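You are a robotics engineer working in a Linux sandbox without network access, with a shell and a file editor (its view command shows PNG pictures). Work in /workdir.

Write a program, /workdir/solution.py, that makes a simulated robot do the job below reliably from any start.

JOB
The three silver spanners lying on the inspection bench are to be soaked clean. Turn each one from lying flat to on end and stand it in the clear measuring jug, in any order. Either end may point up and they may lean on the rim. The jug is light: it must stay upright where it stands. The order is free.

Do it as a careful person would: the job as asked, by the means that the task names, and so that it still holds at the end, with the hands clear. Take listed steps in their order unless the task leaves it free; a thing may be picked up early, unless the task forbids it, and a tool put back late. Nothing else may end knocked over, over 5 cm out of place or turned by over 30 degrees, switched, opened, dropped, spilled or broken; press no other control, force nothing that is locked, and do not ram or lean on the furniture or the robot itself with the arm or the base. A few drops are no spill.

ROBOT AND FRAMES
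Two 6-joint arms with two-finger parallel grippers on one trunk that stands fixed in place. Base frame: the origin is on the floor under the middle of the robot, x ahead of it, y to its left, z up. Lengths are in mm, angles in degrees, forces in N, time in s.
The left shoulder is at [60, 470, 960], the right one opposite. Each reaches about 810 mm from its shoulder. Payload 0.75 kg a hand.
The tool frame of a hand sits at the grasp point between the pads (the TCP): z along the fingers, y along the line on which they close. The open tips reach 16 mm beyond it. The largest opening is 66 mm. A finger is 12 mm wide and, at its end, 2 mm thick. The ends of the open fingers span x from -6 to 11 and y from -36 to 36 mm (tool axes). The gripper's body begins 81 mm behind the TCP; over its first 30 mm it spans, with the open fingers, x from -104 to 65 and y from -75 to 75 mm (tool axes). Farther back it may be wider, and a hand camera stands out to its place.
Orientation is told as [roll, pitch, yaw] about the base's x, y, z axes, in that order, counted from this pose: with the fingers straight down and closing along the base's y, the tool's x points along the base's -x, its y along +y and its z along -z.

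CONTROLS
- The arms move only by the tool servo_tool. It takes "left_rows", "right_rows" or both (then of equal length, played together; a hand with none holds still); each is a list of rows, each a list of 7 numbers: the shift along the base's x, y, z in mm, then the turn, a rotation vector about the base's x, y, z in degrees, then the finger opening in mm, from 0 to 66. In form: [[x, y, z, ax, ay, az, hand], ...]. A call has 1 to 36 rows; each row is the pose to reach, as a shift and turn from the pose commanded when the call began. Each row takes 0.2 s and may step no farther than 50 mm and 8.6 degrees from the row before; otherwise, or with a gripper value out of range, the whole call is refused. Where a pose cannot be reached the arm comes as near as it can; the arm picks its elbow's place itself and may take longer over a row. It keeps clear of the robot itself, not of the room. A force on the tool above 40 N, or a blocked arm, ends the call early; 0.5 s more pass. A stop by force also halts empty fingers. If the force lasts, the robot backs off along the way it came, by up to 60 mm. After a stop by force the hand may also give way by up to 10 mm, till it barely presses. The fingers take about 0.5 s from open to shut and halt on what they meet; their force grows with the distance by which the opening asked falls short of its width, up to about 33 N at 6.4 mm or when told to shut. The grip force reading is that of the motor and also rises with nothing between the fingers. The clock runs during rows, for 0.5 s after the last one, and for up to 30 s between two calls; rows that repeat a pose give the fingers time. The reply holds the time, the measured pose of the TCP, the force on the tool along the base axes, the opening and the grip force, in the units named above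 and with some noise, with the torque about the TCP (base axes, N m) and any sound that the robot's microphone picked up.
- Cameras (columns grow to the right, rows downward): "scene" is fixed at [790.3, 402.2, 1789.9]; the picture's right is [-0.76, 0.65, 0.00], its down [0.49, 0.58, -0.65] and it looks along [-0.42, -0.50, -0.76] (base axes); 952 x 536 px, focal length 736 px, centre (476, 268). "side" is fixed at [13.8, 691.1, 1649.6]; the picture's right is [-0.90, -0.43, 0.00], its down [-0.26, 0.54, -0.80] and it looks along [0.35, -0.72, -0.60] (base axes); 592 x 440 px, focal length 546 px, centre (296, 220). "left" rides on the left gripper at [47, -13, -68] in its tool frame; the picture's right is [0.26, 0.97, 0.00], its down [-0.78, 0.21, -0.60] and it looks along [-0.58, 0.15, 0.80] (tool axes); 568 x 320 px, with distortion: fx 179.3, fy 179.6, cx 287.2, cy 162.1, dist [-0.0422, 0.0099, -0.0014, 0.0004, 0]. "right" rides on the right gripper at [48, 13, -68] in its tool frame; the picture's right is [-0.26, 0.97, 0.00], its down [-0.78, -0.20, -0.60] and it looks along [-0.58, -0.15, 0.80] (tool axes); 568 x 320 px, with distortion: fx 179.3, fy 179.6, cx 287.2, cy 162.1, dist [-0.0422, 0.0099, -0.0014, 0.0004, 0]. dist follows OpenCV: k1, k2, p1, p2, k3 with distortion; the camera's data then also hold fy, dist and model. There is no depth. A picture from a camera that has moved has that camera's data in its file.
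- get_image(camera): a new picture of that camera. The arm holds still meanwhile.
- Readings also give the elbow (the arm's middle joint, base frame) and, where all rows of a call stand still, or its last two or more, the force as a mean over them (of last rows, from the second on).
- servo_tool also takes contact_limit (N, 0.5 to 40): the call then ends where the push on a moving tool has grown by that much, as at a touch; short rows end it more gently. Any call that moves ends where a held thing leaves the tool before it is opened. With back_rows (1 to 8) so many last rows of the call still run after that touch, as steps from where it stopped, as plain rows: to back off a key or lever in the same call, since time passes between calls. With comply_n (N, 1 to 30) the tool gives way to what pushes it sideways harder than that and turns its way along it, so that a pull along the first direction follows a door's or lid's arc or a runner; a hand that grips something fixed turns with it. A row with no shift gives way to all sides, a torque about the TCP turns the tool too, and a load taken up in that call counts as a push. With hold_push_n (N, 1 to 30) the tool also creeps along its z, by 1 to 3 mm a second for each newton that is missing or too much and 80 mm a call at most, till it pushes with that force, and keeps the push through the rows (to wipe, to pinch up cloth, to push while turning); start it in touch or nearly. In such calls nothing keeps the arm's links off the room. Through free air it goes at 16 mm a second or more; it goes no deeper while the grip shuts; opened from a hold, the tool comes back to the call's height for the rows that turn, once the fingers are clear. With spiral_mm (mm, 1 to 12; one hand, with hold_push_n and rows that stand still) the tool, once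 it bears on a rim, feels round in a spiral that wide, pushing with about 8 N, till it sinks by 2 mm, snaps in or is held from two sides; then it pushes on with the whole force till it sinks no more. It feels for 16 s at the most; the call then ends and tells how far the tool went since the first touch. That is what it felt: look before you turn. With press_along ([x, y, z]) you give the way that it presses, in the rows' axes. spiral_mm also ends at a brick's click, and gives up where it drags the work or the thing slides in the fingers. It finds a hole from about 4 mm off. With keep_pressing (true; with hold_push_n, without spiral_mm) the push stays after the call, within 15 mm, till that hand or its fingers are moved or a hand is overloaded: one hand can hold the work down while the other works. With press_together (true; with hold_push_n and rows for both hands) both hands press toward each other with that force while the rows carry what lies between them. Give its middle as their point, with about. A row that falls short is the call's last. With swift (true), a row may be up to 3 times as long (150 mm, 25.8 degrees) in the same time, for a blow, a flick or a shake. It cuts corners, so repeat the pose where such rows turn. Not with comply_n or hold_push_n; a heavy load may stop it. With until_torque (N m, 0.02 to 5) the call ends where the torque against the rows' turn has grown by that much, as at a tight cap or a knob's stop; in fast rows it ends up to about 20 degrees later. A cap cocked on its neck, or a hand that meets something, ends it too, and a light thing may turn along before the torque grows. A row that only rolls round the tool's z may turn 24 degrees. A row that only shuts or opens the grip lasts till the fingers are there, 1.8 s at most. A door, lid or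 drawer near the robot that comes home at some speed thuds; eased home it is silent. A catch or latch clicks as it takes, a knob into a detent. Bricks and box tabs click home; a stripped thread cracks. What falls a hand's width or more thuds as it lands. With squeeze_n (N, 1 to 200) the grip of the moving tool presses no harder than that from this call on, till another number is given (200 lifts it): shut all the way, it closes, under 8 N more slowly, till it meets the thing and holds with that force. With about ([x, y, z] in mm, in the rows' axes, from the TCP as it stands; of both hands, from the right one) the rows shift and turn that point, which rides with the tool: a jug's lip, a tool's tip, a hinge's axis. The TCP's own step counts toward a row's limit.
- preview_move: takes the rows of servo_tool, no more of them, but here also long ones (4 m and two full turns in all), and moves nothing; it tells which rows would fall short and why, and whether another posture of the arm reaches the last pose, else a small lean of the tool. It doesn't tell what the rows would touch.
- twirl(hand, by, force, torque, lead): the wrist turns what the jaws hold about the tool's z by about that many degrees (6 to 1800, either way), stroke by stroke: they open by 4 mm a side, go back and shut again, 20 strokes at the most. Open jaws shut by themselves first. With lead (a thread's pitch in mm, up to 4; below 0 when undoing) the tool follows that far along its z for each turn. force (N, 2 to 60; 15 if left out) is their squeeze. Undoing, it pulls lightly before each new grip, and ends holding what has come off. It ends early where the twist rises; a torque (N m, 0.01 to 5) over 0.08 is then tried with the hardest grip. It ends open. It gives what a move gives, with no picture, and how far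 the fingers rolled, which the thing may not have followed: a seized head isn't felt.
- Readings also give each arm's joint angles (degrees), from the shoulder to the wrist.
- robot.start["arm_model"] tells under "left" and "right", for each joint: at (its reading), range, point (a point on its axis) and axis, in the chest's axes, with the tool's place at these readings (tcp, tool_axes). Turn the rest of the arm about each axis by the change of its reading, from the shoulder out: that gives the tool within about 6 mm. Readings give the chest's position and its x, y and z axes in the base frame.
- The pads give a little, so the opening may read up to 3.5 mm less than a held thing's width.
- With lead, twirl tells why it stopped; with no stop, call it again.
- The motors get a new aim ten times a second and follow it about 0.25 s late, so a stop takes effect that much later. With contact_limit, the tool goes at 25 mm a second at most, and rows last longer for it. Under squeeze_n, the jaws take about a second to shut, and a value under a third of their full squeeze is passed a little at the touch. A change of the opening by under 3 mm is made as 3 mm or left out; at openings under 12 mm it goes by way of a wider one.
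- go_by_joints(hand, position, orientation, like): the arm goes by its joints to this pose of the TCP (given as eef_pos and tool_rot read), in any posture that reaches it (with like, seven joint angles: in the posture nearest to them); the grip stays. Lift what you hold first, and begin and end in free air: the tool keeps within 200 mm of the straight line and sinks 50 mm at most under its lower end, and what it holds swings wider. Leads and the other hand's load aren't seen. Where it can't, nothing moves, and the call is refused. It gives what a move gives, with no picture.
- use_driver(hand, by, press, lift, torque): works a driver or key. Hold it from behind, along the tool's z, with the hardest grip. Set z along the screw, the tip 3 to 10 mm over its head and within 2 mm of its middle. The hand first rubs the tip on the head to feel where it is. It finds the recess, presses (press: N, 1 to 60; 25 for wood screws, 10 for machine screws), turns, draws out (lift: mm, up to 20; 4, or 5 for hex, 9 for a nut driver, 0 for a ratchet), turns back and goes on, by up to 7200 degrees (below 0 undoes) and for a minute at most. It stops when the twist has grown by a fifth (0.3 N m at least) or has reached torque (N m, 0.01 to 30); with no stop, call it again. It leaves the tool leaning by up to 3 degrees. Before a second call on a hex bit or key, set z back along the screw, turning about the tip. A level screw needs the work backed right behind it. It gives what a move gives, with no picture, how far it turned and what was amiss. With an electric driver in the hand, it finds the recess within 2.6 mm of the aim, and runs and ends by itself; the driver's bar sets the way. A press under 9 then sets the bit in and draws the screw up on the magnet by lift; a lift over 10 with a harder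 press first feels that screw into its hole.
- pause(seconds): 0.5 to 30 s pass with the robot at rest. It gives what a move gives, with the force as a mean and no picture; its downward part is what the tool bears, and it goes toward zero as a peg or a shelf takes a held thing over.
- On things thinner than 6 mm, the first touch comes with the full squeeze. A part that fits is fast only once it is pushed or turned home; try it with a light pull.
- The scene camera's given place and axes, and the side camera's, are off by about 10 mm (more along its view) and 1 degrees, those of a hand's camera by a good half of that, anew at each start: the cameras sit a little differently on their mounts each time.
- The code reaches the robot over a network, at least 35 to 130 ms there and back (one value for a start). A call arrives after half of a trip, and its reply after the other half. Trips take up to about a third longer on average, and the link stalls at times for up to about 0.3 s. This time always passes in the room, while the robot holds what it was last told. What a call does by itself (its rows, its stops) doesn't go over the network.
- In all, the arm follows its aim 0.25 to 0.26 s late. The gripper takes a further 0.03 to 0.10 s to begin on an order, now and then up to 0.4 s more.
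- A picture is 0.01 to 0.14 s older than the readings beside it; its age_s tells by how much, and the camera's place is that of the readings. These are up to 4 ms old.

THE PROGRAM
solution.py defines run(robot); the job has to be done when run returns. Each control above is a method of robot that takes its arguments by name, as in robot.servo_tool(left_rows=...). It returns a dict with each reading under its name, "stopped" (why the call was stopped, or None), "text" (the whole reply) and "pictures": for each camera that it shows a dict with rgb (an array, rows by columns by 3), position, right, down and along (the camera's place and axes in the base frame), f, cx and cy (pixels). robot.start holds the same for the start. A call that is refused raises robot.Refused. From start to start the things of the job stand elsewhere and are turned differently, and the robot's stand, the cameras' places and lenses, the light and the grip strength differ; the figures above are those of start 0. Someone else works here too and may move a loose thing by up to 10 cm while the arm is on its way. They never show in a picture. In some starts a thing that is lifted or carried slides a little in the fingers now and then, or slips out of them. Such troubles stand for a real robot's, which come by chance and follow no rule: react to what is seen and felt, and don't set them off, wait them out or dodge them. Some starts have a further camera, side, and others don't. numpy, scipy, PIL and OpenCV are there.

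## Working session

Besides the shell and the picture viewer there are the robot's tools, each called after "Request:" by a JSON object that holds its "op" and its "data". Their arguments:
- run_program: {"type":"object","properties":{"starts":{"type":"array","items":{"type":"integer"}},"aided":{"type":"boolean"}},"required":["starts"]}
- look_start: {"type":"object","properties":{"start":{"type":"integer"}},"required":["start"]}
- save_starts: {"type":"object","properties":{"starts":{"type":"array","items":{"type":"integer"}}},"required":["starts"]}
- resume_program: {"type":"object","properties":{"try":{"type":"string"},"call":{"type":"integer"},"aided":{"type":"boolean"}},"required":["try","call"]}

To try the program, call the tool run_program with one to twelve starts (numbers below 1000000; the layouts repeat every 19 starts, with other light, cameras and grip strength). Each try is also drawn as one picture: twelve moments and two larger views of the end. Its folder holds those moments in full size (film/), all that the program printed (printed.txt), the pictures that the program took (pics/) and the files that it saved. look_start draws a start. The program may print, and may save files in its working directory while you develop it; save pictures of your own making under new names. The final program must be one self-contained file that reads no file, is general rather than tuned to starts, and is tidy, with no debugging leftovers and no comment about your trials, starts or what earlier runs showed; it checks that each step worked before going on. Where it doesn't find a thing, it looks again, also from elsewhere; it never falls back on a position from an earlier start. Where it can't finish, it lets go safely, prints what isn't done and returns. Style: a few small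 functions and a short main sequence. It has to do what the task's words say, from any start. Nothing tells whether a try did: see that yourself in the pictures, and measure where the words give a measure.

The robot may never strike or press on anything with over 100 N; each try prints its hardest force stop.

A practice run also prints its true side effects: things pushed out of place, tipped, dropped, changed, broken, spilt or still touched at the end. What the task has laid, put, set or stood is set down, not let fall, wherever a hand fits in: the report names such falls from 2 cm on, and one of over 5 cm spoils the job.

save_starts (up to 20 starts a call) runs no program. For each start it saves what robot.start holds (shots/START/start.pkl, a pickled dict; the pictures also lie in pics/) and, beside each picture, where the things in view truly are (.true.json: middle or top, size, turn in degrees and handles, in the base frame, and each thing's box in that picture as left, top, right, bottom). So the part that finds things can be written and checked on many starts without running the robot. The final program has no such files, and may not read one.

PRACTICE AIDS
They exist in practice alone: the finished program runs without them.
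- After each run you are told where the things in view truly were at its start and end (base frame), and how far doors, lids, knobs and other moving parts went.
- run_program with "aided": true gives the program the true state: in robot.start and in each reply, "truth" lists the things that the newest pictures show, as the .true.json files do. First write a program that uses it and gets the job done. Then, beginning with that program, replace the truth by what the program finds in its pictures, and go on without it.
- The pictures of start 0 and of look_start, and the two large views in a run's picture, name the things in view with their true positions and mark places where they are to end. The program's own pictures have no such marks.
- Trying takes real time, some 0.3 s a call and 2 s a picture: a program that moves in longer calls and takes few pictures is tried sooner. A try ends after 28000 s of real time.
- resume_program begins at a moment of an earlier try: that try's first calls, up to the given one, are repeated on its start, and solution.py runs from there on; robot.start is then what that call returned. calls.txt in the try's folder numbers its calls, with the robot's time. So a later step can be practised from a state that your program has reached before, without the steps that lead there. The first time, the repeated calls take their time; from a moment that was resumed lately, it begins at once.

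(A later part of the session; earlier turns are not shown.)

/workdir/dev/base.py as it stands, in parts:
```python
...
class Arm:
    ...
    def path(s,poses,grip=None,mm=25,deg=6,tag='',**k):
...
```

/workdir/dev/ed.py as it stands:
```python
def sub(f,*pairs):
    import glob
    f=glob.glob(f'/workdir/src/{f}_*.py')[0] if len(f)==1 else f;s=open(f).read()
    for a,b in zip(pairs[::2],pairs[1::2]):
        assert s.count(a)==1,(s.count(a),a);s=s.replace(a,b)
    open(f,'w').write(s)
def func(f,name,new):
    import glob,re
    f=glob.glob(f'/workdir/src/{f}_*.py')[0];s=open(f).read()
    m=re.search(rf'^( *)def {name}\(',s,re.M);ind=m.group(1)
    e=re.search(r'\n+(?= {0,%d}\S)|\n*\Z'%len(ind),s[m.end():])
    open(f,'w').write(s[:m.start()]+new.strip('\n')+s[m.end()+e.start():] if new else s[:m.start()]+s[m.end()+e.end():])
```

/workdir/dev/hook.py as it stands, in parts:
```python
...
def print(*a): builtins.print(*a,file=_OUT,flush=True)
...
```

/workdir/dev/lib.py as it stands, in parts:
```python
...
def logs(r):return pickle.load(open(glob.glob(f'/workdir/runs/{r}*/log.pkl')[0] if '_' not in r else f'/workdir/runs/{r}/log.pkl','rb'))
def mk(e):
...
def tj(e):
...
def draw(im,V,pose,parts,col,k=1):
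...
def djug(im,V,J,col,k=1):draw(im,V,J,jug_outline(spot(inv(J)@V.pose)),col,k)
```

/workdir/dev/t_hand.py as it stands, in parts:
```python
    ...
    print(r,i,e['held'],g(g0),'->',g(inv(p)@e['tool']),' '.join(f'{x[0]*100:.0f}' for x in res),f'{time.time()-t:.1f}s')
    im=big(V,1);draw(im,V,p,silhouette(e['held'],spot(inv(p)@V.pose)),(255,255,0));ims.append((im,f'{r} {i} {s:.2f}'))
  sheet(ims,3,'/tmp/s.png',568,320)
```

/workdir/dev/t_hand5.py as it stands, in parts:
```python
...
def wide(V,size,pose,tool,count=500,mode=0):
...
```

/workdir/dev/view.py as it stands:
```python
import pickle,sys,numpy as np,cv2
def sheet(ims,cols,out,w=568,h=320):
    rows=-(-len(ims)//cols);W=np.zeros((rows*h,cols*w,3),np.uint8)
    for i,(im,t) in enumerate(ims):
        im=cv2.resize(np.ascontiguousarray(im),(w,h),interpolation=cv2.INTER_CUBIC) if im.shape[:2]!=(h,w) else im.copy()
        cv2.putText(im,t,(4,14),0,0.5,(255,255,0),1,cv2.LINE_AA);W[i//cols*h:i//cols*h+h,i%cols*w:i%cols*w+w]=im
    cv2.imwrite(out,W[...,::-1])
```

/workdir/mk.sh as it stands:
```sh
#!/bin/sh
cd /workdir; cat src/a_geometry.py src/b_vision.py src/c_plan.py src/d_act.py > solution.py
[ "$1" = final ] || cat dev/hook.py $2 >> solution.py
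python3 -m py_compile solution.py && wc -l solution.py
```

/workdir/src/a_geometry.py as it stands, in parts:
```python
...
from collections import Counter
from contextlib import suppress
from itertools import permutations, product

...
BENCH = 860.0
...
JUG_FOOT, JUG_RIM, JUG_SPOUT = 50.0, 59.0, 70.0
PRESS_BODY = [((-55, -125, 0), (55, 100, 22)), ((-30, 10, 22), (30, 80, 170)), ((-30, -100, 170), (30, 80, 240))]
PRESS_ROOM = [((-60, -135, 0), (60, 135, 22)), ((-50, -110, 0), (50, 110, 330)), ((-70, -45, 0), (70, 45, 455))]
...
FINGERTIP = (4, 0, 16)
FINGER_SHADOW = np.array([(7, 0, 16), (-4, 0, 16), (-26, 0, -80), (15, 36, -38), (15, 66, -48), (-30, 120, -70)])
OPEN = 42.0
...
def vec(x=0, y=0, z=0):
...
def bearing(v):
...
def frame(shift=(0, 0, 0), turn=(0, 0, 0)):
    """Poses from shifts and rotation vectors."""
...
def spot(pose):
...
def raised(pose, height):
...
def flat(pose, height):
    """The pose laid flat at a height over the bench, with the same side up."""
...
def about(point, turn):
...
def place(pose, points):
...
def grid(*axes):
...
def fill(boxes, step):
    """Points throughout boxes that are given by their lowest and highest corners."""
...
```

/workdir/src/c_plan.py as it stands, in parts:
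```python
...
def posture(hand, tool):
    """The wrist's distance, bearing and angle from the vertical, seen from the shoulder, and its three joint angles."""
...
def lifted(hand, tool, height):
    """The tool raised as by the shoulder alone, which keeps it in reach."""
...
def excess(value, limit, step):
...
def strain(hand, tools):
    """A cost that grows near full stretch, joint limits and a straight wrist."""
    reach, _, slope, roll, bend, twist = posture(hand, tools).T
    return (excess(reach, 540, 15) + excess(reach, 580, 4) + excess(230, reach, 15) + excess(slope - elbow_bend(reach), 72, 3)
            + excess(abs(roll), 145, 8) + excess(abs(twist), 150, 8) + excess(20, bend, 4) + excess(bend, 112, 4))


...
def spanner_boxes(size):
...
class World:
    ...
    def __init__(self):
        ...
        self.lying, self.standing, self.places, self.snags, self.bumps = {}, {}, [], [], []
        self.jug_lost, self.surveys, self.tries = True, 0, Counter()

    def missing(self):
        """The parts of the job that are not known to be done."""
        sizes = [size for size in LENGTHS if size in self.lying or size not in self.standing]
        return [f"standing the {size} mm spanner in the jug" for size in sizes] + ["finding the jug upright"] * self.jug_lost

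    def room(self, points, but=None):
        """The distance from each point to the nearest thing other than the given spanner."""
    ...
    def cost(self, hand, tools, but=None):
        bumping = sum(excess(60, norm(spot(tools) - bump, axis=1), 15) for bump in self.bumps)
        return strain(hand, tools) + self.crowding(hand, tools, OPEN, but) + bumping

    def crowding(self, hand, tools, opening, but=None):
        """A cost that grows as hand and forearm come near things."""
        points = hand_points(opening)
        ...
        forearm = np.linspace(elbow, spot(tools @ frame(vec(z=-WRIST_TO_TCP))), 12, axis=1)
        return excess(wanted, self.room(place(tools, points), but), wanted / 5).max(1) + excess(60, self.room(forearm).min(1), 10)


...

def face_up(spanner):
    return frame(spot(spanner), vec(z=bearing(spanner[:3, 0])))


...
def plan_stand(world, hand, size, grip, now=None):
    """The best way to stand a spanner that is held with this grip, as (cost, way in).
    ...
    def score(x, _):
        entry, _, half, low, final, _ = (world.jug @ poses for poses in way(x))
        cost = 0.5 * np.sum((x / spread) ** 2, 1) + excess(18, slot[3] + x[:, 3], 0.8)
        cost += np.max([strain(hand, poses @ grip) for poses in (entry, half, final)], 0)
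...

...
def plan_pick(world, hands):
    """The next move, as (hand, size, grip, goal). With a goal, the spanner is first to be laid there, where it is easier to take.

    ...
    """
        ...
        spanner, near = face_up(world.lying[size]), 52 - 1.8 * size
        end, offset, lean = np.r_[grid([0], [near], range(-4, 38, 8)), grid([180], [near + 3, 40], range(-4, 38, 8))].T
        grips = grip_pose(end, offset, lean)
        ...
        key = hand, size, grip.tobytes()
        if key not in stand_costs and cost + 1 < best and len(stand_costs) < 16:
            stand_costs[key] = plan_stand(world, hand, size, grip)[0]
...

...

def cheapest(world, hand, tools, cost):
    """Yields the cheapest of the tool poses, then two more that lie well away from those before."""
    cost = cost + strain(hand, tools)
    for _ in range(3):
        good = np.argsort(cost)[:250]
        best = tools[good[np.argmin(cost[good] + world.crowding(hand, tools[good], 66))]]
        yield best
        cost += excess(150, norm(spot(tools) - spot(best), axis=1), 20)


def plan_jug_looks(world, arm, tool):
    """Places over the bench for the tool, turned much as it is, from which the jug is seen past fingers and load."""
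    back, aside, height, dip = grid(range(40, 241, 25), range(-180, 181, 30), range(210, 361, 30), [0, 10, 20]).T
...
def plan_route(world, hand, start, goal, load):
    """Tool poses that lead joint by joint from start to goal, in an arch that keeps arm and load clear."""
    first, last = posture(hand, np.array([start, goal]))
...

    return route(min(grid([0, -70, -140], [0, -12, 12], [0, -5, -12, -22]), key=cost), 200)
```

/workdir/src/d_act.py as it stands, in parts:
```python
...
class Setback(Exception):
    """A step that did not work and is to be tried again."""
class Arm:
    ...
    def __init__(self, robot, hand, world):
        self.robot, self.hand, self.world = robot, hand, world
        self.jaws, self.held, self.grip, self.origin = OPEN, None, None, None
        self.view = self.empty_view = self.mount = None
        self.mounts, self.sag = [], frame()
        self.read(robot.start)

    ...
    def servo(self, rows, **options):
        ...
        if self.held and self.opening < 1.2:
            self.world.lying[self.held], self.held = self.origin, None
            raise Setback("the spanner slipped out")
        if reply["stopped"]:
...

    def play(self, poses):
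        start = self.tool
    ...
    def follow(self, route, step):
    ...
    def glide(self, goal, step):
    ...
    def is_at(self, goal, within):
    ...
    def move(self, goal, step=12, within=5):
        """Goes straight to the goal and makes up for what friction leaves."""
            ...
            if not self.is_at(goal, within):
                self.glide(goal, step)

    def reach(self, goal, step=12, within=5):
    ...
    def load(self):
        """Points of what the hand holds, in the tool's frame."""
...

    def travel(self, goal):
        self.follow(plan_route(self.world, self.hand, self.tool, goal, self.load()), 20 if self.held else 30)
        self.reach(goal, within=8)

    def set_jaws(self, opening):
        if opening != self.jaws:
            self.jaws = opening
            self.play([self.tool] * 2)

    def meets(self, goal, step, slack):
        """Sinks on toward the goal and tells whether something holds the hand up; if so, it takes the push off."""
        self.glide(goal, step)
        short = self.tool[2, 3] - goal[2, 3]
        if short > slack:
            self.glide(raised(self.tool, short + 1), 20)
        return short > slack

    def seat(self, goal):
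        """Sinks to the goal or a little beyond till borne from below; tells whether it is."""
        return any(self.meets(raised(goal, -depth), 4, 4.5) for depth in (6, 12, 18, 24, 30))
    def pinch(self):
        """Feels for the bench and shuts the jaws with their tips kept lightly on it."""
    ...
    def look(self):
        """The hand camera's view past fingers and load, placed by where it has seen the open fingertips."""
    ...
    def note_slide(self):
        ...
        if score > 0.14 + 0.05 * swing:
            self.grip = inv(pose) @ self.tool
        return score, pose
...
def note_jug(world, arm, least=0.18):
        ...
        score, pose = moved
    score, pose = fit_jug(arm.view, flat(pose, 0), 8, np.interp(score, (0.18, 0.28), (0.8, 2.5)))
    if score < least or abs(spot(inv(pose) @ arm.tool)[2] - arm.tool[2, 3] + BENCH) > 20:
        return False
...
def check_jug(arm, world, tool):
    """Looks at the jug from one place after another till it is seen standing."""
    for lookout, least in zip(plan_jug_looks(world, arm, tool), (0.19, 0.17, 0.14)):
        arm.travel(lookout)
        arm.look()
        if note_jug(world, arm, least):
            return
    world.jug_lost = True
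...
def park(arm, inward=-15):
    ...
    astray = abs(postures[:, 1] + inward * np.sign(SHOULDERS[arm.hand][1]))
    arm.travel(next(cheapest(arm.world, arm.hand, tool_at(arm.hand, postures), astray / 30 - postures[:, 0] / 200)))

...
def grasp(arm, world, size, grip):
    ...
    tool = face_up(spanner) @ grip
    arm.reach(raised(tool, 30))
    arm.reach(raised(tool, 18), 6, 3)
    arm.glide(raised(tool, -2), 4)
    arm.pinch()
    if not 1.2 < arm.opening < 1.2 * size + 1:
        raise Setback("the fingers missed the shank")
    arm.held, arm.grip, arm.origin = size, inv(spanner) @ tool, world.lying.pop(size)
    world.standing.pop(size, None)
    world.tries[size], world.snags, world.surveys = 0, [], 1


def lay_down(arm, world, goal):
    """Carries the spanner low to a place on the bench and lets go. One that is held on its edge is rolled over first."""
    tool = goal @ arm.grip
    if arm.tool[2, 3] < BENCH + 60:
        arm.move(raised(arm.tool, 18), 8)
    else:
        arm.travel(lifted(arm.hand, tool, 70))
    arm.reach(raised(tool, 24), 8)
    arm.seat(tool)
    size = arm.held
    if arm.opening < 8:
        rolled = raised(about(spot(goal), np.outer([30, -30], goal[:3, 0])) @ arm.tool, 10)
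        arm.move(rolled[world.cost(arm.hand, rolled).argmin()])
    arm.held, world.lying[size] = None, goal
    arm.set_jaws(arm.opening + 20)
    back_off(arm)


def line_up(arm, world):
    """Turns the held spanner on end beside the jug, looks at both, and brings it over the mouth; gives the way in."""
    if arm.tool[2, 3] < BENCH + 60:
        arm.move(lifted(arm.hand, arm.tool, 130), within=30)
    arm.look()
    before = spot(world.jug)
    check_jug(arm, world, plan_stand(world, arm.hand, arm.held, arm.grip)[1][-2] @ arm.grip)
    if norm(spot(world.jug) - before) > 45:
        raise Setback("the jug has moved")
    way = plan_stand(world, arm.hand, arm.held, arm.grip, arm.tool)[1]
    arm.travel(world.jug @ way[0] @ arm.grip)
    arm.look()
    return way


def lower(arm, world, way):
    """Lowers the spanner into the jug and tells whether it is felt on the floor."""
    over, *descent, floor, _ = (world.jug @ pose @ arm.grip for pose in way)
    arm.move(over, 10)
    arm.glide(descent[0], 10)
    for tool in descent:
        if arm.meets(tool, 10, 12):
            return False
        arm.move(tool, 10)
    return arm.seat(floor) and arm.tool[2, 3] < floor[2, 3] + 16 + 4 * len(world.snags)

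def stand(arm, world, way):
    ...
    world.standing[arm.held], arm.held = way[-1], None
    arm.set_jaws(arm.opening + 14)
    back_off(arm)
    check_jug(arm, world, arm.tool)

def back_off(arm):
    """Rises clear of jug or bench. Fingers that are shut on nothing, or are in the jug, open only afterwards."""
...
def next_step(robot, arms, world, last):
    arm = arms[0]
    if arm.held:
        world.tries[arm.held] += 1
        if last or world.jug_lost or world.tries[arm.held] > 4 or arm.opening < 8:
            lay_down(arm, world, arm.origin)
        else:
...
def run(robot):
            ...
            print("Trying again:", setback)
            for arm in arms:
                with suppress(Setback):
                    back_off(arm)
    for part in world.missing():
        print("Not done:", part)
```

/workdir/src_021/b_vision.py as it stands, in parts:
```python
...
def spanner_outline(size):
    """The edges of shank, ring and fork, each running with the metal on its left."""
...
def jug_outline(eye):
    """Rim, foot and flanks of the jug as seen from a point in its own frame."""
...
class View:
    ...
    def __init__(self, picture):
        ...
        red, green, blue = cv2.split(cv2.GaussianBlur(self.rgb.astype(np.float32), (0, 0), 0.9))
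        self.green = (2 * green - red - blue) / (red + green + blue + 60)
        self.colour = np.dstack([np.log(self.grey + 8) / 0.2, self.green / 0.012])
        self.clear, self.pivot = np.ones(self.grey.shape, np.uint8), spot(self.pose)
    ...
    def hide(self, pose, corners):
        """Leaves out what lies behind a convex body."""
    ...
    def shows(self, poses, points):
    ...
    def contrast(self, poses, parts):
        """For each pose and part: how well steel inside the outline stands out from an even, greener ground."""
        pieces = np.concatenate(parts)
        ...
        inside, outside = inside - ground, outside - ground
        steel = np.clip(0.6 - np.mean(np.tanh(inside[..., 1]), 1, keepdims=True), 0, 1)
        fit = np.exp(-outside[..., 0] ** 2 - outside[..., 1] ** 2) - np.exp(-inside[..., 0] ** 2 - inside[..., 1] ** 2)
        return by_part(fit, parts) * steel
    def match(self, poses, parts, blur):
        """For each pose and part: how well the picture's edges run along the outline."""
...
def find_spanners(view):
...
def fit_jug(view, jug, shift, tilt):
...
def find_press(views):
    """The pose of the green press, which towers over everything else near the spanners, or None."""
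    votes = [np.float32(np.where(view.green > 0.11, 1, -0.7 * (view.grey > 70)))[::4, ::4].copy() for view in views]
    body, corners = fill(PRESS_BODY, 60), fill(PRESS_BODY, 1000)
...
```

View /tmp/s.png

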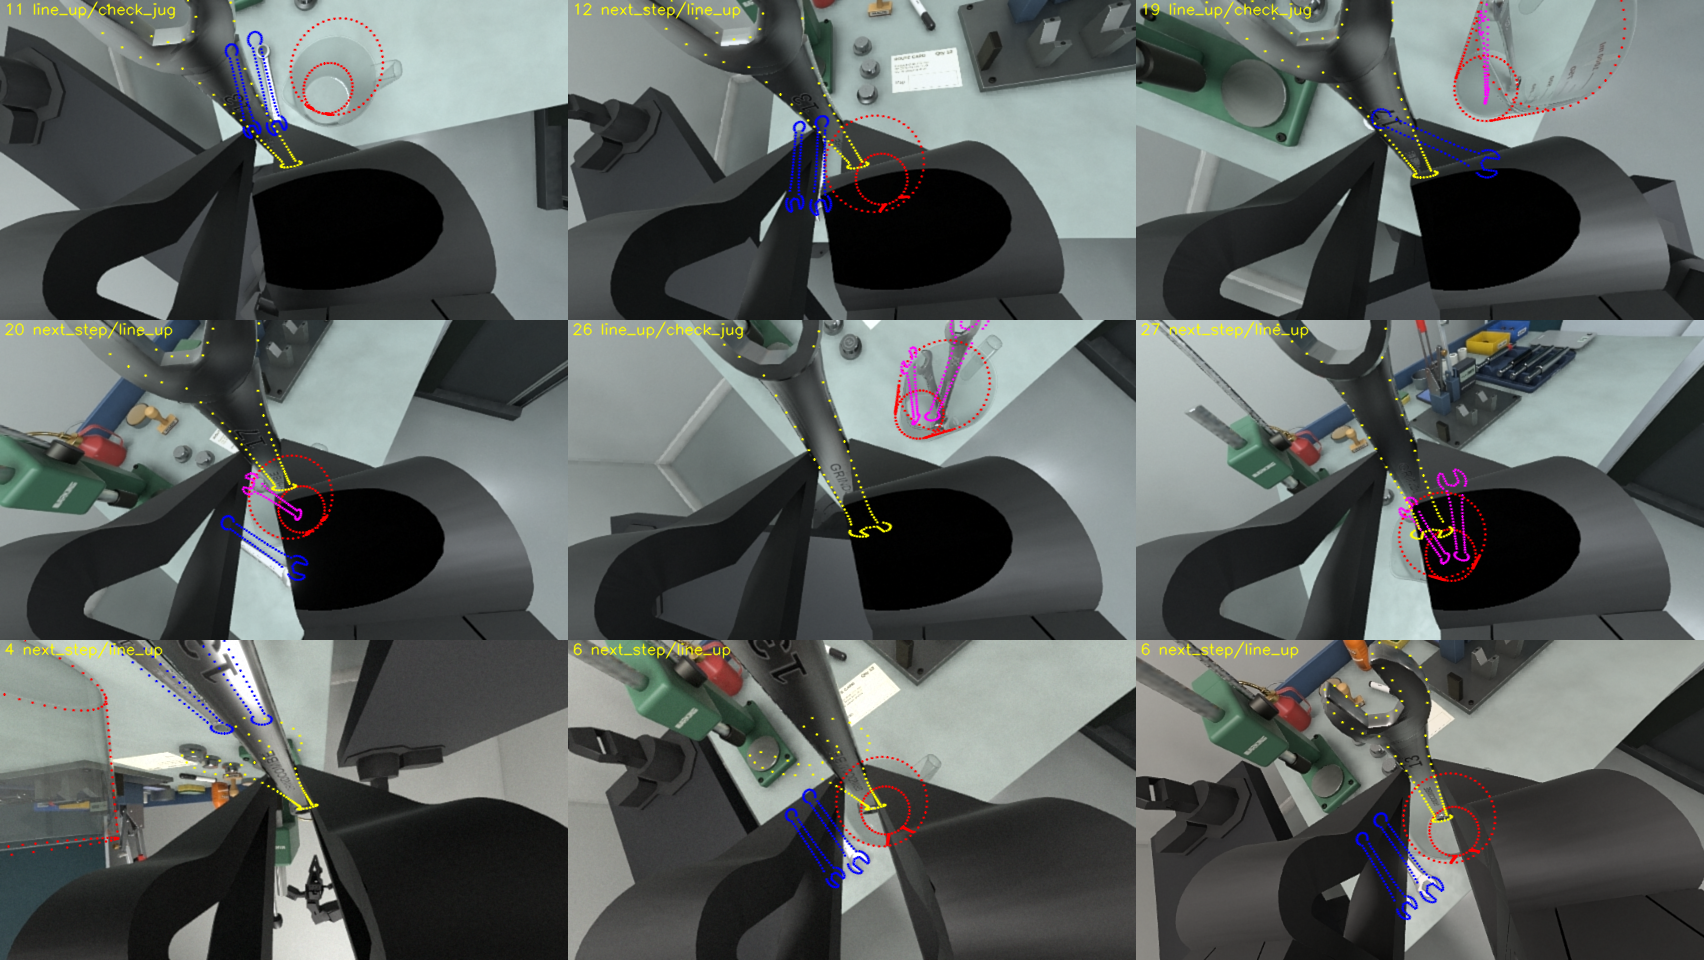

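```bash
cd /workdir/dev && export OMP_NUM_THREADS=1 OPENBLAS_NUM_THREADS=1 && cat > t_j3.py <<'E'
from lib import *
L=logs('022_start0');ims=[]
for i in (25,26,27,33,12):
    e=L[i];V,W=mk(e);V.pivot=spot(e['tool']@frame(vec(z=10)))
    for box in spanner_boxes(e['held']):V.hide(e['tool']@inv(e['grip']),fill([box],1000))
    for side in (1,-1):V.hide(e['tool'],(FINGER_SHADOW+vec(y=e['open']/2))*(1,side,1))
    s,P=fit_jug(V,W.jug,14,2.5);im=V.rgb.copy();im[V.clear==0]//=2;djug(im,V,P,(255,0,0));ims.append((im,f'{i} {s:.2f}'))
    o=jug_outline(spot(inv(P)@V.pose));print(i,s,V.match(P[None],o,1)*100,[V.shows(P,p[:,0]).mean().round(2) for p in o],spot(P)-spot(tj(e)),np.degrees(P[:2,2]))
e=L[42];V,W=mk(e);im=V.rgb.copy()
for s,l,P in find_spanners(V):draw(im,V,P,spanner_outline(13),(0,0,255))
ims.append((im,'42'));sheet(ims,3,'/tmp/s.png',568,320)
E
python3 t_j3.py
```

```text
25 0.18699967544300922 [[10.1 25.2 40.3]] [np.float64(0.42), np.float64(1.0), np.float64(0.95)] [ -6.  -11.6 -10. ] [1.6 2.6]
26 0.11886414506368392 [[10.1 12.4 24.2]] [np.float64(0.74), np.float64(0.91), np.float64(0.86)] [-13.2  -8.4 -12.8] [1.8 1.7]
27 0.1856553302760053 [[13.2 18.6 20.6]] [np.float64(0.57), np.float64(0.96), np.float64(0.62)] [-21.4 -12.3  -9.2] [2.4 2.8]
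33 0.19276320712594788 [[10.6 19.4 19.4]] [np.float64(0.42), np.float64(0.76), np.float64(0.5)] [-3.  -4.2 -4.1] [0.1 0.6]
12 0.23210537703773665 [[22.4 30.3 44.9]] [np.float64(1.0), np.float64(1.0), np.float64(1.0)] [ -9.2 -11.8  -5.9] [1.1 3.4]
```

View /tmp/s.png

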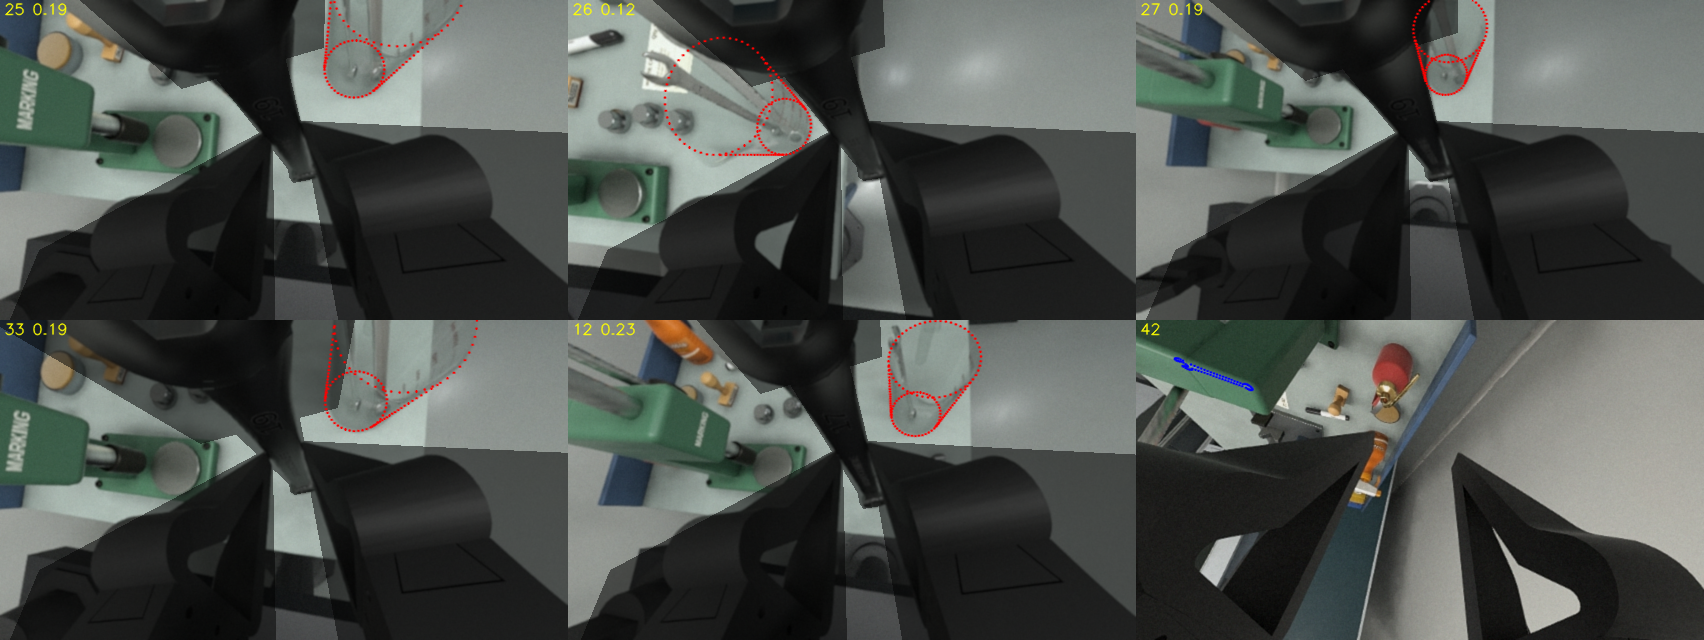

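```bash
cd /workdir && cat > /tmp/e.py <<'E'
import sys;sys.path.insert(0,'/workdir/dev')
from ed import *
sub('b','''        steel = np.clip(0.6 - np.mean(np.tanh(inside[..., 1]), 1, keepdims=True), 0, 1)
''','''        steel = np.clip(0.6 - np.mean(np.tanh(inside[..., 1]), 1, keepdims=True), 0, 1) * (ground[:, :1, 1] < PRESS_GREEN)
''','''        self.green = (2 * green - red - blue) / (red + green + blue + 60)
        self.colour = np.dstack([np.log(self.grey + 8) / 0.2, self.green / 0.012])''','''        self.green = (2 * green - red - blue) / (red + green + blue + 60) / 0.012
        self.colour = np.dstack([np.log(self.grey + 8) / 0.2, self.green])''','view.green > 0.11','view.green > PRESS_GREEN',
"from an even, greener ground.","from the pale green bench.")
sub('a','PRESS_BODY =','PRESS_GREEN = 9.0\nPRESS_BODY =')
sub('c','excess(reach, 580, 4)','excess(reach, 577, 2.5)','excess(18, slot[3] + x[:, 3], 0.8)','excess(18, slot[3] + x[:, 3], 1)',
'''        return excess(wanted, self.room(place(tools, points), but), wanted / 5).max(1) + excess(60, self.room(forearm).min(1), 10)''',
'''        room, arm_room = self.room(place(tools, points), but), self.room(forearm).min(1)
        return excess(wanted, room, wanted / 5).max(1) + excess(3, room, 1).sum(1) + excess(60, arm_room, 10) + excess(25, arm_room, 2)''',
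'[near + 3, 40]','[near + 3, 40, 48]','len(stand_costs) < 16','len(stand_costs) < 24',
'''def face_up(''','''def squared(grip):
    """The grip with the shank flat against the pads and midway between them."""
    turn = np.degrees(np.cross(grip[:3, 1], vec(y=np.sign(grip[1, 1]))))
    return frame(vec(y=-grip[1, 3])) @ about(spot(grip), turn) @ grip


def face_up(''',
'''self.jug_lost, self.surveys, self.tries = True, 0, Counter()''','''self.jug_lost, self.dropped, self.surveys, self.regrips, self.tries = True, set(), 0, 0, Counter()''',
'''if size in self.lying or size not in self.standing]''','''if size in self.lying or size in self.dropped or size not in self.standing]''',
'''    return route(min(grid([0, -70, -140], [0, -12, 12], [0, -5, -12, -22]), key=cost), 200)''',
'''    tools = route(min(grid([0, -70, -140], [0, -12, 12], [0, -5, -12, -22]), key=cost), 201)
    crowding = world.crowding(hand, tools[::8], OPEN)
    return tools if crowding.max() < 150 + 2 * crowding[0] else None''',
'in an arch that keeps arm and load clear."""','in an arch that keeps arm and load clear, or None."""')
func('c','cheapest','''
def cheapest(world, hand, tools, cost):
    """Yields the cheapest of the tool poses, then up to two more in free air that lie well away from those before."""
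    cost = cost + strain(hand, tools)
    for count in range(3):
        good = np.argsort(cost)[:250]
        crowding = world.crowding(hand, tools[good], 66)
        best = np.argmin(cost[good] + crowding)
        if count == 0 or crowding[best] < 20:
            yield tools[good[best]]
        cost += excess(150, norm(spot(tools) - spot(tools[good[best]]), axis=1), 20)
''')
sub('c','''        bumping = sum(excess(60, norm(spot(tools) - bump, axis=1), 15) for bump in self.bumps)
        return strain(hand, tools) + self.crowding(hand, tools, OPEN, but) + bumping''','''        return strain(hand, tools) + self.crowding(hand, tools, OPEN, but)''',
'''        return excess(wanted, room, wanted / 5).max(1) + excess(3, room, 1).sum(1) + excess(60, arm_room, 10) + excess(25, arm_room, 2)''',
'''        return (excess(wanted, room, wanted / 5).max(1) + excess(3, room, 1).sum(1) + excess(60, arm_room, 10)
                + excess(25, arm_room, 2) + sum(excess(60, norm(spot(tools) - bump, axis=1), 15) for bump in self.bumps))''',
'come near things."""','come near things, or near where they were stopped."""')
sub('d','''        self.mounts, self.sag = [], frame()
''','''        self.mounts, self.way_out, self.sag = [], [], frame()
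''','''self.jaws, self.held, self.grip, self.origin = OPEN, None, None, None''','''self.jaws, self.held, self.grip, self.origin, self.target = OPEN, None, None, None, None''',
'''            self.world.lying[self.held], self.held = self.origin, None
''','''            self.note_loss()
''','''    def play(self, poses):''','''    def note_loss(self):
        """A spanner that slipped out is sought where it came from; near the jug, it may have fallen in."""
        self.world.dropped.add(self.held)
        if self.target is not None:
            self.world.standing[self.held] = self.target
        self.world.lying[self.held], self.held = self.origin, None

    def play(self, poses):''',
'self.grip = inv(pose) @ self.tool','self.grip = squared(inv(pose) @ self.tool)',
'''    score, pose = fit_jug(arm.view, flat(pose, 0), 8, np.interp(score, (0.18, 0.28), (0.8, 2.5)))
    if score < least or''','''    score_upright, pose = fit_jug(arm.view, flat(pose, 0), 8, np.interp(score, (0.16, 0.26), (1, 2.5)))
    if max(score, score_upright) < least or''','(0.19, 0.17, 0.14)','(0.18, 0.16, 0.14)',
'''    arm.reach(raised(tool, 30))
''','''    arm.reach(raised(tool, 30))
    arm.way_out = [lifted(arm.hand, tool, 70)]
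''','''    arm.pinch()
''','''    arm.look()
    arm.pinch()
''','''    arm.held, arm.grip, arm.origin = size, inv(spanner) @ tool, world.lying.pop(size)
    world.standing.pop(size, None)
''','''    arm.held, arm.grip, arm.origin, arm.target = size, inv(spanner) @ tool, world.lying.pop(size), None
    world.standing.pop(size, None)
    world.dropped.discard(size)
''','''            for arm in arms:
                with suppress(Setback):
                    back_off(arm)
''','','''    arm = arms[0]
    if arm.held:
        world.tries[arm.held] += 1
''','''    arm = arms[0]
    arm.withdraw()
    if arm.held:
        world.tries[arm.held] += 1
''','''    arm.move(over, 10)
''','''    arm.reach(over, 10)
    arm.way_out = [over]
''','''        if arm.meets(tool, 10, 12):
            return False
        arm.move(tool, 10)
''','''        if arm.meets(tool, 10, 28) or not arm.is_at(tool, 5) and arm.meets(tool, 10, 10):
            return False
''','''    arm.set_jaws(arm.opening + 14)
    back_off(arm)
''','''    arm.way_out = [raised(arm.tool, up) @ frame(vec(z=-back)) for up, back in ((35, 12), (60, 100))]
    arm.withdraw()
''','''        self.glide(goal, step)
        short =''','''        self.glide(raised(goal, min(self.tool[2, 3] - goal[2, 3], 0)), step)
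        short =''')
sub('a','from contextlib import suppress\n','')
func('d','back_off','')
func('d','travel','''
    def travel(self, goal):
        route = plan_route(self.world, self.hand, self.tool, goal, self.load())
        if route is None:
            self.world.bumps.append(spot(goal))
            raise Setback("there is no clear way")
        self.follow(route, 20 if self.held else 30)
        self.reach(goal, within=8)

    def withdraw(self):
        """Lets go of what is not to be held and leaves jug or bench by the way noted; only then do empty fingers open wide."""
        if not self.held and self.jaws == 0 and self.opening > 1.2:
            self.set_jaws(min(self.opening + 14, 66))
        while self.way_out:
            self.reach(self.way_out[0], 8, 14)
            del self.way_out[0]
        if not self.held:
            self.set_jaws(OPEN)
''')
func('d','lay_down','''
def lay_down(arm, world, goal):
    """Carries the spanner low to a place on the bench and lets go. One that is held on its edge is rolled over first."""
    tool = goal @ arm.grip
    if arm.tool[2, 3] < BENCH + 40:
        arm.move(raised(arm.tool, 18), 8)
    else:
        arm.travel(lifted(arm.hand, tool, 70))
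    arm.way_out, arm.target = [lifted(arm.hand, tool, 70)], None
    arm.reach(raised(tool, 24), 8)
    arm.seat(tool)
    if arm.opening < 8:
        rolled = raised(about(spot(goal), np.outer([30, -30], goal[:3, 0])) @ arm.tool, 10)
        arm.move(rolled[world.cost(arm.hand, rolled).argmin()])
    world.lying[arm.held], arm.held = goal, None
    arm.withdraw()
''')
func('d','line_up','''
def line_up(arm, world):
    """Turns the held spanner on end beside the jug, looks at both, and brings it over the mouth; gives the way in."""
    if arm.tool[2, 3] < BENCH + 120:
        arm.move(lifted(arm.hand, arm.tool, 60), within=30)
    arm.look()
    before = spot(world.jug)
    check_jug(arm, world, plan_stand(world, arm.hand, arm.held, arm.grip)[1][-2] @ arm.grip)
    if norm(spot(world.jug) - before) > 45:
        raise Setback("the jug has moved")
    cost, way = plan_stand(world, arm.hand, arm.held, arm.grip, arm.tool)
    if cost > 50 * 2 ** world.regrips:
        world.regrips += 1
        lay_down(arm, world, arm.origin)
        raise Setback("the hand would not fit into the jug with that grip")
    arm.target = way[-1]
    arm.travel(world.jug @ way[0] @ arm.grip)
    arm.look()
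    return plan_stand(world, arm.hand, arm.held, arm.grip, arm.tool)[1]
''')
E
python3 /tmp/e.py; ./mk.sh; cd dev; cat > t_pp.py <<'E'
from lib import *
def g(G):return f"tip{place(G,np.array([FINGERTIP]))[0][0]:.0f} lean{np.degrees(np.arcsin(G[2,0]*np.sign(G[2,2]))):.0f}"
for r in sys.argv[1:]:
    L=logs(r);e=L[3];_,W=mk(e);hands=[e['hand'],({'left','right'}-{e['hand']}).pop()];print(r,spot(W.jug),spot(W.press),round(bearing(W.press[:3,0])))
    for k in range(7):
        if not W.lying:break
        t=time.time();h,n,G,goal=plan_pick(W,hands);hands.sort(key=lambda x:x!=h);c=W.cost(h,face_up(W.lying[n])@G[None],n)[0]
        if goal is not None:print('  ',h,n,g(G),f'{c:.0f} drag',spot(goal));W.lying[n]=goal;continue
        s,way=plan_stand(W,h,n,G);print('  ',h,n,g(G),f'pick {c:.0f} stand {s:.0f}',posture(h,W.jug@way[-2]@G).round(),f'{time.time()-t:.1f}s');W.lying.pop(n);W.standing[n]=way[-1]
E
export OMP_NUM_THREADS=1 OPENBLAS_NUM_THREADS=1; python3 t_pp.py 022_start4 020_start16 020_start10 020_start6 022_start0 022_start9 022_start7 022_start5
```

```text
1048 solution.py
022_start4 [596.5   5.4 860. ] [450.8 379.5 860. ] 6
   left 13 tip-48 lean12 pick 0 stand 26 [577. -43.  76.  23.  28. 155.] 4.4s
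   left 17 tip-48 lean20 pick 0 stand 17 [ 579.  -40.   73.  -13.   37. -161.] 4.4s
   left 19 tip-48 lean12 pick 2 stand 16 [ 570.  -38.   74.  -24.   31. -152.] 4.4s
020_start16 [595.7  66.9 860. ] [449.4 418.3 860. ] 5
   left 13 tip-48 lean20 pick 0 stand 10 [569. -42.  74.  30.  41. 143.] 4.2s
   left 17 tip-48 lean20 pick 0 stand 7 [ 553.  -35.   72.  -21.   35. -155.] 3.5s
   left 19 tip-48 lean12 pick 1 stand 10 [ 552.  -33.   73.  -27.   32. -147.] 2.7s
020_start10 [553.   28.7 860. ] [415.7 370.2 860. ] 1
   left 13 tip-48 lean20 pick 0 stand 7 [566. -46.  73.  28.  40. 145.] 4.7s
   left 17 tip-48 lean20 pick 0 stand 7 [547. -47.  72.  23.  33. 156.] 4.6s
   left 19 tip0 lean20 0 drag [381.4  61.3 866. ]
   left 19 tip-48 lean20 pick 0 stand 8 [546. -47.  71.  23.  35. 157.] 5.0s
020_start6 [545.8 -37.2 860. ] [402.4 346.9 860. ] 2
   right 13 tip29 lean28 pick 0 stand 15 [563.  39.  73.  16.  44. 157.] 4.6s
   left 17 tip-48 lean20 pick 0 stand 17 [579. -52.  73.  24.  40. 157.] 4.5s
   left 19 tip-48 lean12 pick 2 stand 17 [562. -49.  74.  26.  28. 150.] 4.6s
022_start0 [535.5 -76.4 860. ] [374.5 354.5 860. ] 39
   right 13 tip29 lean36 pick 0 stand 6 [564.  36.  71.  20.  56. 150.] 4.5s
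   right 17 tip21 lean28 pick 0 stand 12 [ 560.   47.   72.  -35.   57. -133.] 3.4s
   right 19 tip18 lean44 1 drag [382.2 -45.1 866. ]
   right 19 tip18 lean36 pick 0 stand 8 [561.  35.  70.  20.  59. 153.] 4.0s
022_start9 [493.9 -84.7 860. ] [351.7 274.8 860. ] 8
   right 13 tip29 lean36 pick 0 stand 2 [541.  36.  70.  25.  57. 138.] 4.5s
   right 17 tip21 lean36 pick 0 stand 6 [ 545.   48.   70.  -30.   61. -136.] 4.6s
   right 19 tip18 lean44 1 drag [341.3 -50.8 866. ]
   right 19 tip18 lean36 pick 0 stand 5 [546.  38.  68.  18.  61. 153.] 4.7s
022_start7 [499.7 113.8 860. ] [349.3 469.7 860. ] 10
   left 13 tip-48 lean28 pick 0 stand 0 [516. -47.  69.  39.  52. 122.] 3.9s
   left 17 tip-48 lean28 pick 0 stand 4 [ 489.  -37.   66.  -22.   38. -147.] 4.6s
   left 19 tip-48 lean20 pick 1 stand 4 [ 479.  -35.   67.  -24.   32. -148.] 0.9s
022_start5 [ 469.7 -312.1  860. ] [630.2  42.  860. ] -48
   right 13 tip29 lean36 pick 4 stand 2 [416.  13.  64.  34.  49. 121.] 2.5s
   right 17 tip21 lean28 pick 0 stand 11 [ 398.   31.   64.  -45.   45. -117.] 1.9s
   right 19 tip-48 lean12 pick 9 stand 3 [ 346.   28.   61.  -58.   20. -113.] 2.5s
```

Request:
{"op": "run_program", "data": {"starts": [4,0,11,12,14,13], "aided": true}}

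```text
start 4: the program ran to its end; ended at 286 s after 161 calls; force stops 0; side effects: spanner on the floor; picture: runs/023_start4/film.png
truly, at the start (base frame, mm): nineteen millimetre spanner middle [490.0, 50.0, 865.0], turned -90.0 degrees; measuring jug middle [615.0, 10.0, 932.0], turned 0.0 degrees; seventeen millimetre spanner middle [430.0, 50.0, 865.0], turned -90.0 degrees; thirteen millimetre spanner middle [370.0, 50.0, 864.0], turned -90.0 degrees; press ram middle [460.0, 300.0, 1052.0], slid to -0.0 (shut 0.0, open 60.0); press lever middle [502.0, 356.0, 1180.0], turned to -0.0 degrees (shut 0.0, open 100.0)
truly, at the end (base frame, mm): nineteen millimetre spanner middle [602.0, -10.0, 956.0], turned 141.0 degrees; measuring jug middle [612.0, 10.0, 932.0], turned -1.0 degrees; seventeen millimetre spanner middle [615.0, 8.0, 950.0], turned 148.0 degrees; thirteen millimetre spanner middle [244.0, -542.0, 4.0], turned -106.0 degrees; press lever middle [502.0, 356.0, 1180.0], turned to -0.0 degrees (shut 0.0, open 100.0); press ram middle [460.0, 300.0, 1052.0], slid to -0.0 (shut 0.0, open 60.0); oil can middle [460.0, 600.0, 953.0], turned -15.0 degrees
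truly, parts that move: press ram slides from 0 (shut) to 60 (open) mm: -0 at the start, -0 to -0 on the way, -0 at the end; press lever turns from 0 (shut) to 100 (open) degrees: -0 at the start, -0 to -0 on the way, -0 at the end; jaw drawer slides from 0 (shut) to 380 (open) mm: 0 at the start, 0 to 0 on the way, 0 at the end

start 0: the program ran to its end; ended at 380 s after 207 calls; force stops 0; side effects: none; picture: runs/023_start0/film.png
truly, at the start (base frame, mm): nineteen millimetre spanner middle [440.0, -50.0, 865.0], turned -90.0 degrees; measuring jug middle [565.0, -90.0, 932.0], turned 0.0 degrees; seventeen millimetre spanner middle [380.0, -50.0, 865.0], turned -90.0 degrees; thirteen millimetre spanner middle [320.0, -50.0, 864.0], turned -90.0 degrees; press lever middle [452.0, 256.0, 1180.0], turned to -0.0 degrees (shut 0.0, open 100.0); oil can middle [410.0, 500.0, 953.0], turned -15.0 degrees; press ram middle [410.0, 200.0, 1052.0], slid to -0.0 (shut 0.0, open 60.0); oil pad tin middle [585.0, 510.0, 870.0], turned -90.0 degrees; rubber stamp middle [600.0, 380.0, 899.0], turned -10.0 degrees; steel end plug middle [545.0, 265.0, 871.0], turned 50.0 degrees
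truly, at the end (base frame, mm): nineteen millimetre spanner middle [547.0, -70.0, 963.0], turned -147.0 degrees; measuring jug middle [561.0, -93.0, 932.0], turned 0.0 degrees; seventeen millimetre spanner middle [563.0, -90.0, 951.0], turned 44.0 degrees; thirteen millimetre spanner middle [549.0, -66.0, 946.0], turned 58.0 degrees; press lever middle [452.0, 256.0, 1180.0], turned to -0.0 degrees (shut 0.0, open 100.0); oil can middle [410.0, 500.0, 953.0], turned -15.0 degrees; press ram middle [410.0, 200.0, 1052.0], slid to -0.0 (shut 0.0, open 60.0)
truly, parts that move: press lever turns from 0 (shut) to 100 (open) degrees: -0 at the start, -0 to -0 on the way, -0 at the end; press ram slides from 0 (shut) to 60 (open) mm: -0 at the start, -0 to -0 on the way, -0 at the end; jaw drawer slides from 0 (shut) to 380 (open) mm: 0 at the start, 0 to 0 on the way, 0 at the end

start 11: the program ran to its end; ended at 313 s after 167 calls; force stops 0; side effects: none; picture: runs/023_start11/film.png
truly, at the start (base frame, mm): nineteen millimetre spanner middle [390.0, 0.0, 865.0], turned -90.0 degrees; measuring jug middle [515.0, -40.0, 932.0], turned 0.0 degrees; seventeen millimetre spanner middle [330.0, 0.0, 865.0], turned -90.0 degrees; thirteen millimetre spanner middle [270.0, 0.0, 864.0], turned -90.0 degrees; press lever middle [402.0, 306.0, 1180.0], turned to -0.0 degrees (shut 0.0, open 100.0); press ram middle [360.0, 250.0, 1052.0], slid to -0.0 (shut 0.0, open 60.0); oil can middle [360.0, 550.0, 953.0], turned -15.0 degrees; rubber stamp middle [550.0, 430.0, 899.0], turned -10.0 degrees; steel end plug middle [495.0, 315.0, 871.0], turned 50.0 degrees; oil pad tin middle [535.0, 560.0, 870.0], turned -90.0 degrees; degreaser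 spray bottle trigger middle [680.0, 601.0, 1040.0], turned to -0.0 degrees (shut 0.0, open 20.0); steel end plug middle [510.0, 240.0, 871.0], turned -20.0 degrees
truly, at the end (base frame, mm): nineteen millimetre spanner middle [506.0, -60.0, 956.0], turned 147.0 degrees; measuring jug middle [511.0, -42.0, 932.0], turned 4.0 degrees; seventeen millimetre spanner middle [521.0, -45.0, 953.0], turned 40.0 degrees; thirteen millimetre spanner middle [504.0, -25.0, 943.0], turned 60.0 degrees; press lever middle [402.0, 306.0, 1180.0], turned to -0.0 degrees (shut 0.0, open 100.0); press ram middle [360.0, 250.0, 1052.0], slid to -0.0 (shut 0.0, open 60.0); oil can middle [360.0, 550.0, 953.0], turned -15.0 degrees
truly, parts that move: press lever turns from 0 (shut) to 100 (open) degrees: -0 at the start, -0 to -0 on the way, -0 at the end; press ram slides from 0 (shut) to 60 (open) mm: -0 at the start, -0 to -0 on the way, -0 at the end; degreaser spray bottle trigger turns from 0 (shut) to 20 (open) degrees: -0 at the start, -0 to -0 on the way, -0 at the end; jaw drawer slides from 0 (shut) to 380 (open) mm: 0 at the start, 0 to 0 on the way, 0 at the end

start 12: the program ran to its end; ended at 349 s after 188 calls; force stops 1, the hardest at 40 N; side effects: none; picture: runs/023_start12/film.png
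truly, at the start (base frame, mm): nineteen millimetre spanner middle [440.0, -50.0, 865.0], turned -90.0 degrees; measuring jug middle [565.0, -90.0, 932.0], turned 0.0 degrees; seventeen millimetre spanner middle [380.0, -50.0, 865.0], turned -90.0 degrees; thirteen millimetre spanner middle [320.0, -50.0, 864.0], turned -90.0 degrees; press lever middle [452.0, 256.0, 1180.0], turned to -0.0 degrees (shut 0.0, open 100.0); oil can middle [410.0, 500.0, 953.0], turned -15.0 degrees; press ram middle [410.0, 200.0, 1052.0], slid to -0.0 (shut 0.0, open 60.0); oil pad tin middle [585.0, 510.0, 870.0], turned -90.0 degrees; rubber stamp middle [600.0, 380.0, 899.0], turned -10.0 degrees
truly, at the end (base frame, mm): nineteen millimetre spanner middle [569.0, -106.0, 960.0], turned 11.0 degrees; measuring jug middle [563.0, -93.0, 932.0], turned 1.0 degrees; seventeen millimetre spanner middle [574.0, -97.0, 953.0], turned 38.0 degrees; thirteen millimetre spanner middle [547.0, -77.0, 941.0], turned 25.0 degrees; press lever middle [452.0, 256.0, 1180.0], turned to -0.0 degrees (shut 0.0, open 100.0); oil can middle [410.0, 500.0, 953.0], turned -15.0 degrees; press ram middle [410.0, 200.0, 1052.0], slid to -0.0 (shut 0.0, open 60.0)
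truly, parts that move: press lever turns from 0 (shut) to 100 (open) degrees: -0 at the start, -0 to -0 on the way, -0 at the end; press ram slides from 0 (shut) to 60 (open) mm: -0 at the start, -0 to -0 on the way, -0 at the end; jaw drawer slides from 0 (shut) to 380 (open) mm: 0 at the start, 0 to 0 on the way, 0 at the end

start 14: the program ran to its end; ended at 350 s after 184 calls; force stops 0; side effects: none; picture: runs/023_start14/film.png
truly, at the start (base frame, mm): nineteen millimetre spanner middle [440.0, -50.0, 865.0], turned -90.0 degrees; measuring jug middle [565.0, -90.0, 932.0], turned 0.0 degrees; seventeen millimetre spanner middle [380.0, -50.0, 865.0], turned -90.0 degrees; thirteen millimetre spanner middle [320.0, -50.0, 864.0], turned -90.0 degrees; press lever middle [452.0, 256.0, 1180.0], turned to -0.0 degrees (shut 0.0, open 100.0); oil can middle [410.0, 500.0, 953.0], turned -15.0 degrees; press ram middle [410.0, 200.0, 1052.0], slid to -0.0 (shut 0.0, open 60.0); oil pad tin middle [585.0, 510.0, 870.0], turned -90.0 degrees; rubber stamp middle [600.0, 380.0, 899.0], turned -10.0 degrees
truly, at the end (base frame, mm): nineteen millimetre spanner middle [559.0, -75.0, 958.0], turned -146.0 degrees; measuring jug middle [565.0, -90.0, 932.0], turned 0.0 degrees; seventeen millimetre spanner middle [569.0, -91.0, 951.0], turned -155.0 degrees; thirteen millimetre spanner middle [552.0, -59.0, 946.0], turned -122.0 degrees; press lever middle [452.0, 256.0, 1180.0], turned to -0.0 degrees (shut 0.0, open 100.0); oil can middle [410.0, 500.0, 953.0], turned -15.0 degrees; press ram middle [410.0, 200.0, 1052.0], slid to -0.0 (shut 0.0, open 60.0)
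truly, parts that move: press lever turns from 0 (shut) to 100 (open) degrees: -0 at the start, -0 to -0 on the way, -0 at the end; press ram slides from 0 (shut) to 60 (open) mm: -0 at the start, -0 to -0 on the way, -0 at the end; jaw drawer slides from 0 (shut) to 380 (open) mm: 0 at the start, 0 to 0 on the way, 0 at the end

start 13: the program ran to its end; ended at 288 s after 154 calls; force stops 0; side effects: none; picture: runs/023_start13/film.png
truly, at the start (base frame, mm): nineteen millimetre spanner middle [390.0, 150.0, 865.0], turned -90.0 degrees; measuring jug middle [515.0, 110.0, 932.0], turned 0.0 degrees; seventeen millimetre spanner middle [330.0, 150.0, 865.0], turned -90.0 degrees; thirteen millimetre spanner middle [270.0, 150.0, 864.0], turned -90.0 degrees; press ram middle [360.0, 400.0, 1052.0], slid to -0.0 (shut 0.0, open 60.0); press lever middle [402.0, 456.0, 1180.0], turned to -0.0 degrees (shut 0.0, open 100.0); steel end plug middle [500.0, 320.0, 871.0], turned -90.0 degrees; steel end plug middle [510.0, 390.0, 871.0], turned -20.0 degrees; steel end plug middle [495.0, 465.0, 871.0], turned 50.0 degrees
truly, at the end (base frame, mm): nineteen millimetre spanner middle [508.0, 104.0, 959.0], turned 154.0 degrees; measuring jug middle [513.0, 110.0, 932.0], turned -1.0 degrees; seventeen millimetre spanner middle [512.0, 99.0, 951.0], turned 138.0 degrees; thirteen millimetre spanner middle [524.0, 107.0, 945.0], turned 153.0 degrees; press lever middle [402.0, 456.0, 1180.0], turned to -0.0 degrees (shut 0.0, open 100.0); press ram middle [360.0, 400.0, 1052.0], slid to -0.0 (shut 0.0, open 60.0); oil can middle [360.0, 700.0, 953.0], turned -15.0 degrees
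truly, parts that move: press ram slides from 0 (shut) to 60 (open) mm: -0 at the start, -0 to -0 on the way, -0 at the end; press lever turns from 0 (shut) to 100 (open) degrees: -0 at the start, -0 to -0 on the way, -0 at the end; jaw drawer slides from 0 (shut) to 380 (open) mm: 0 at the start, 0 to 0 on the way, 0 at the end
```

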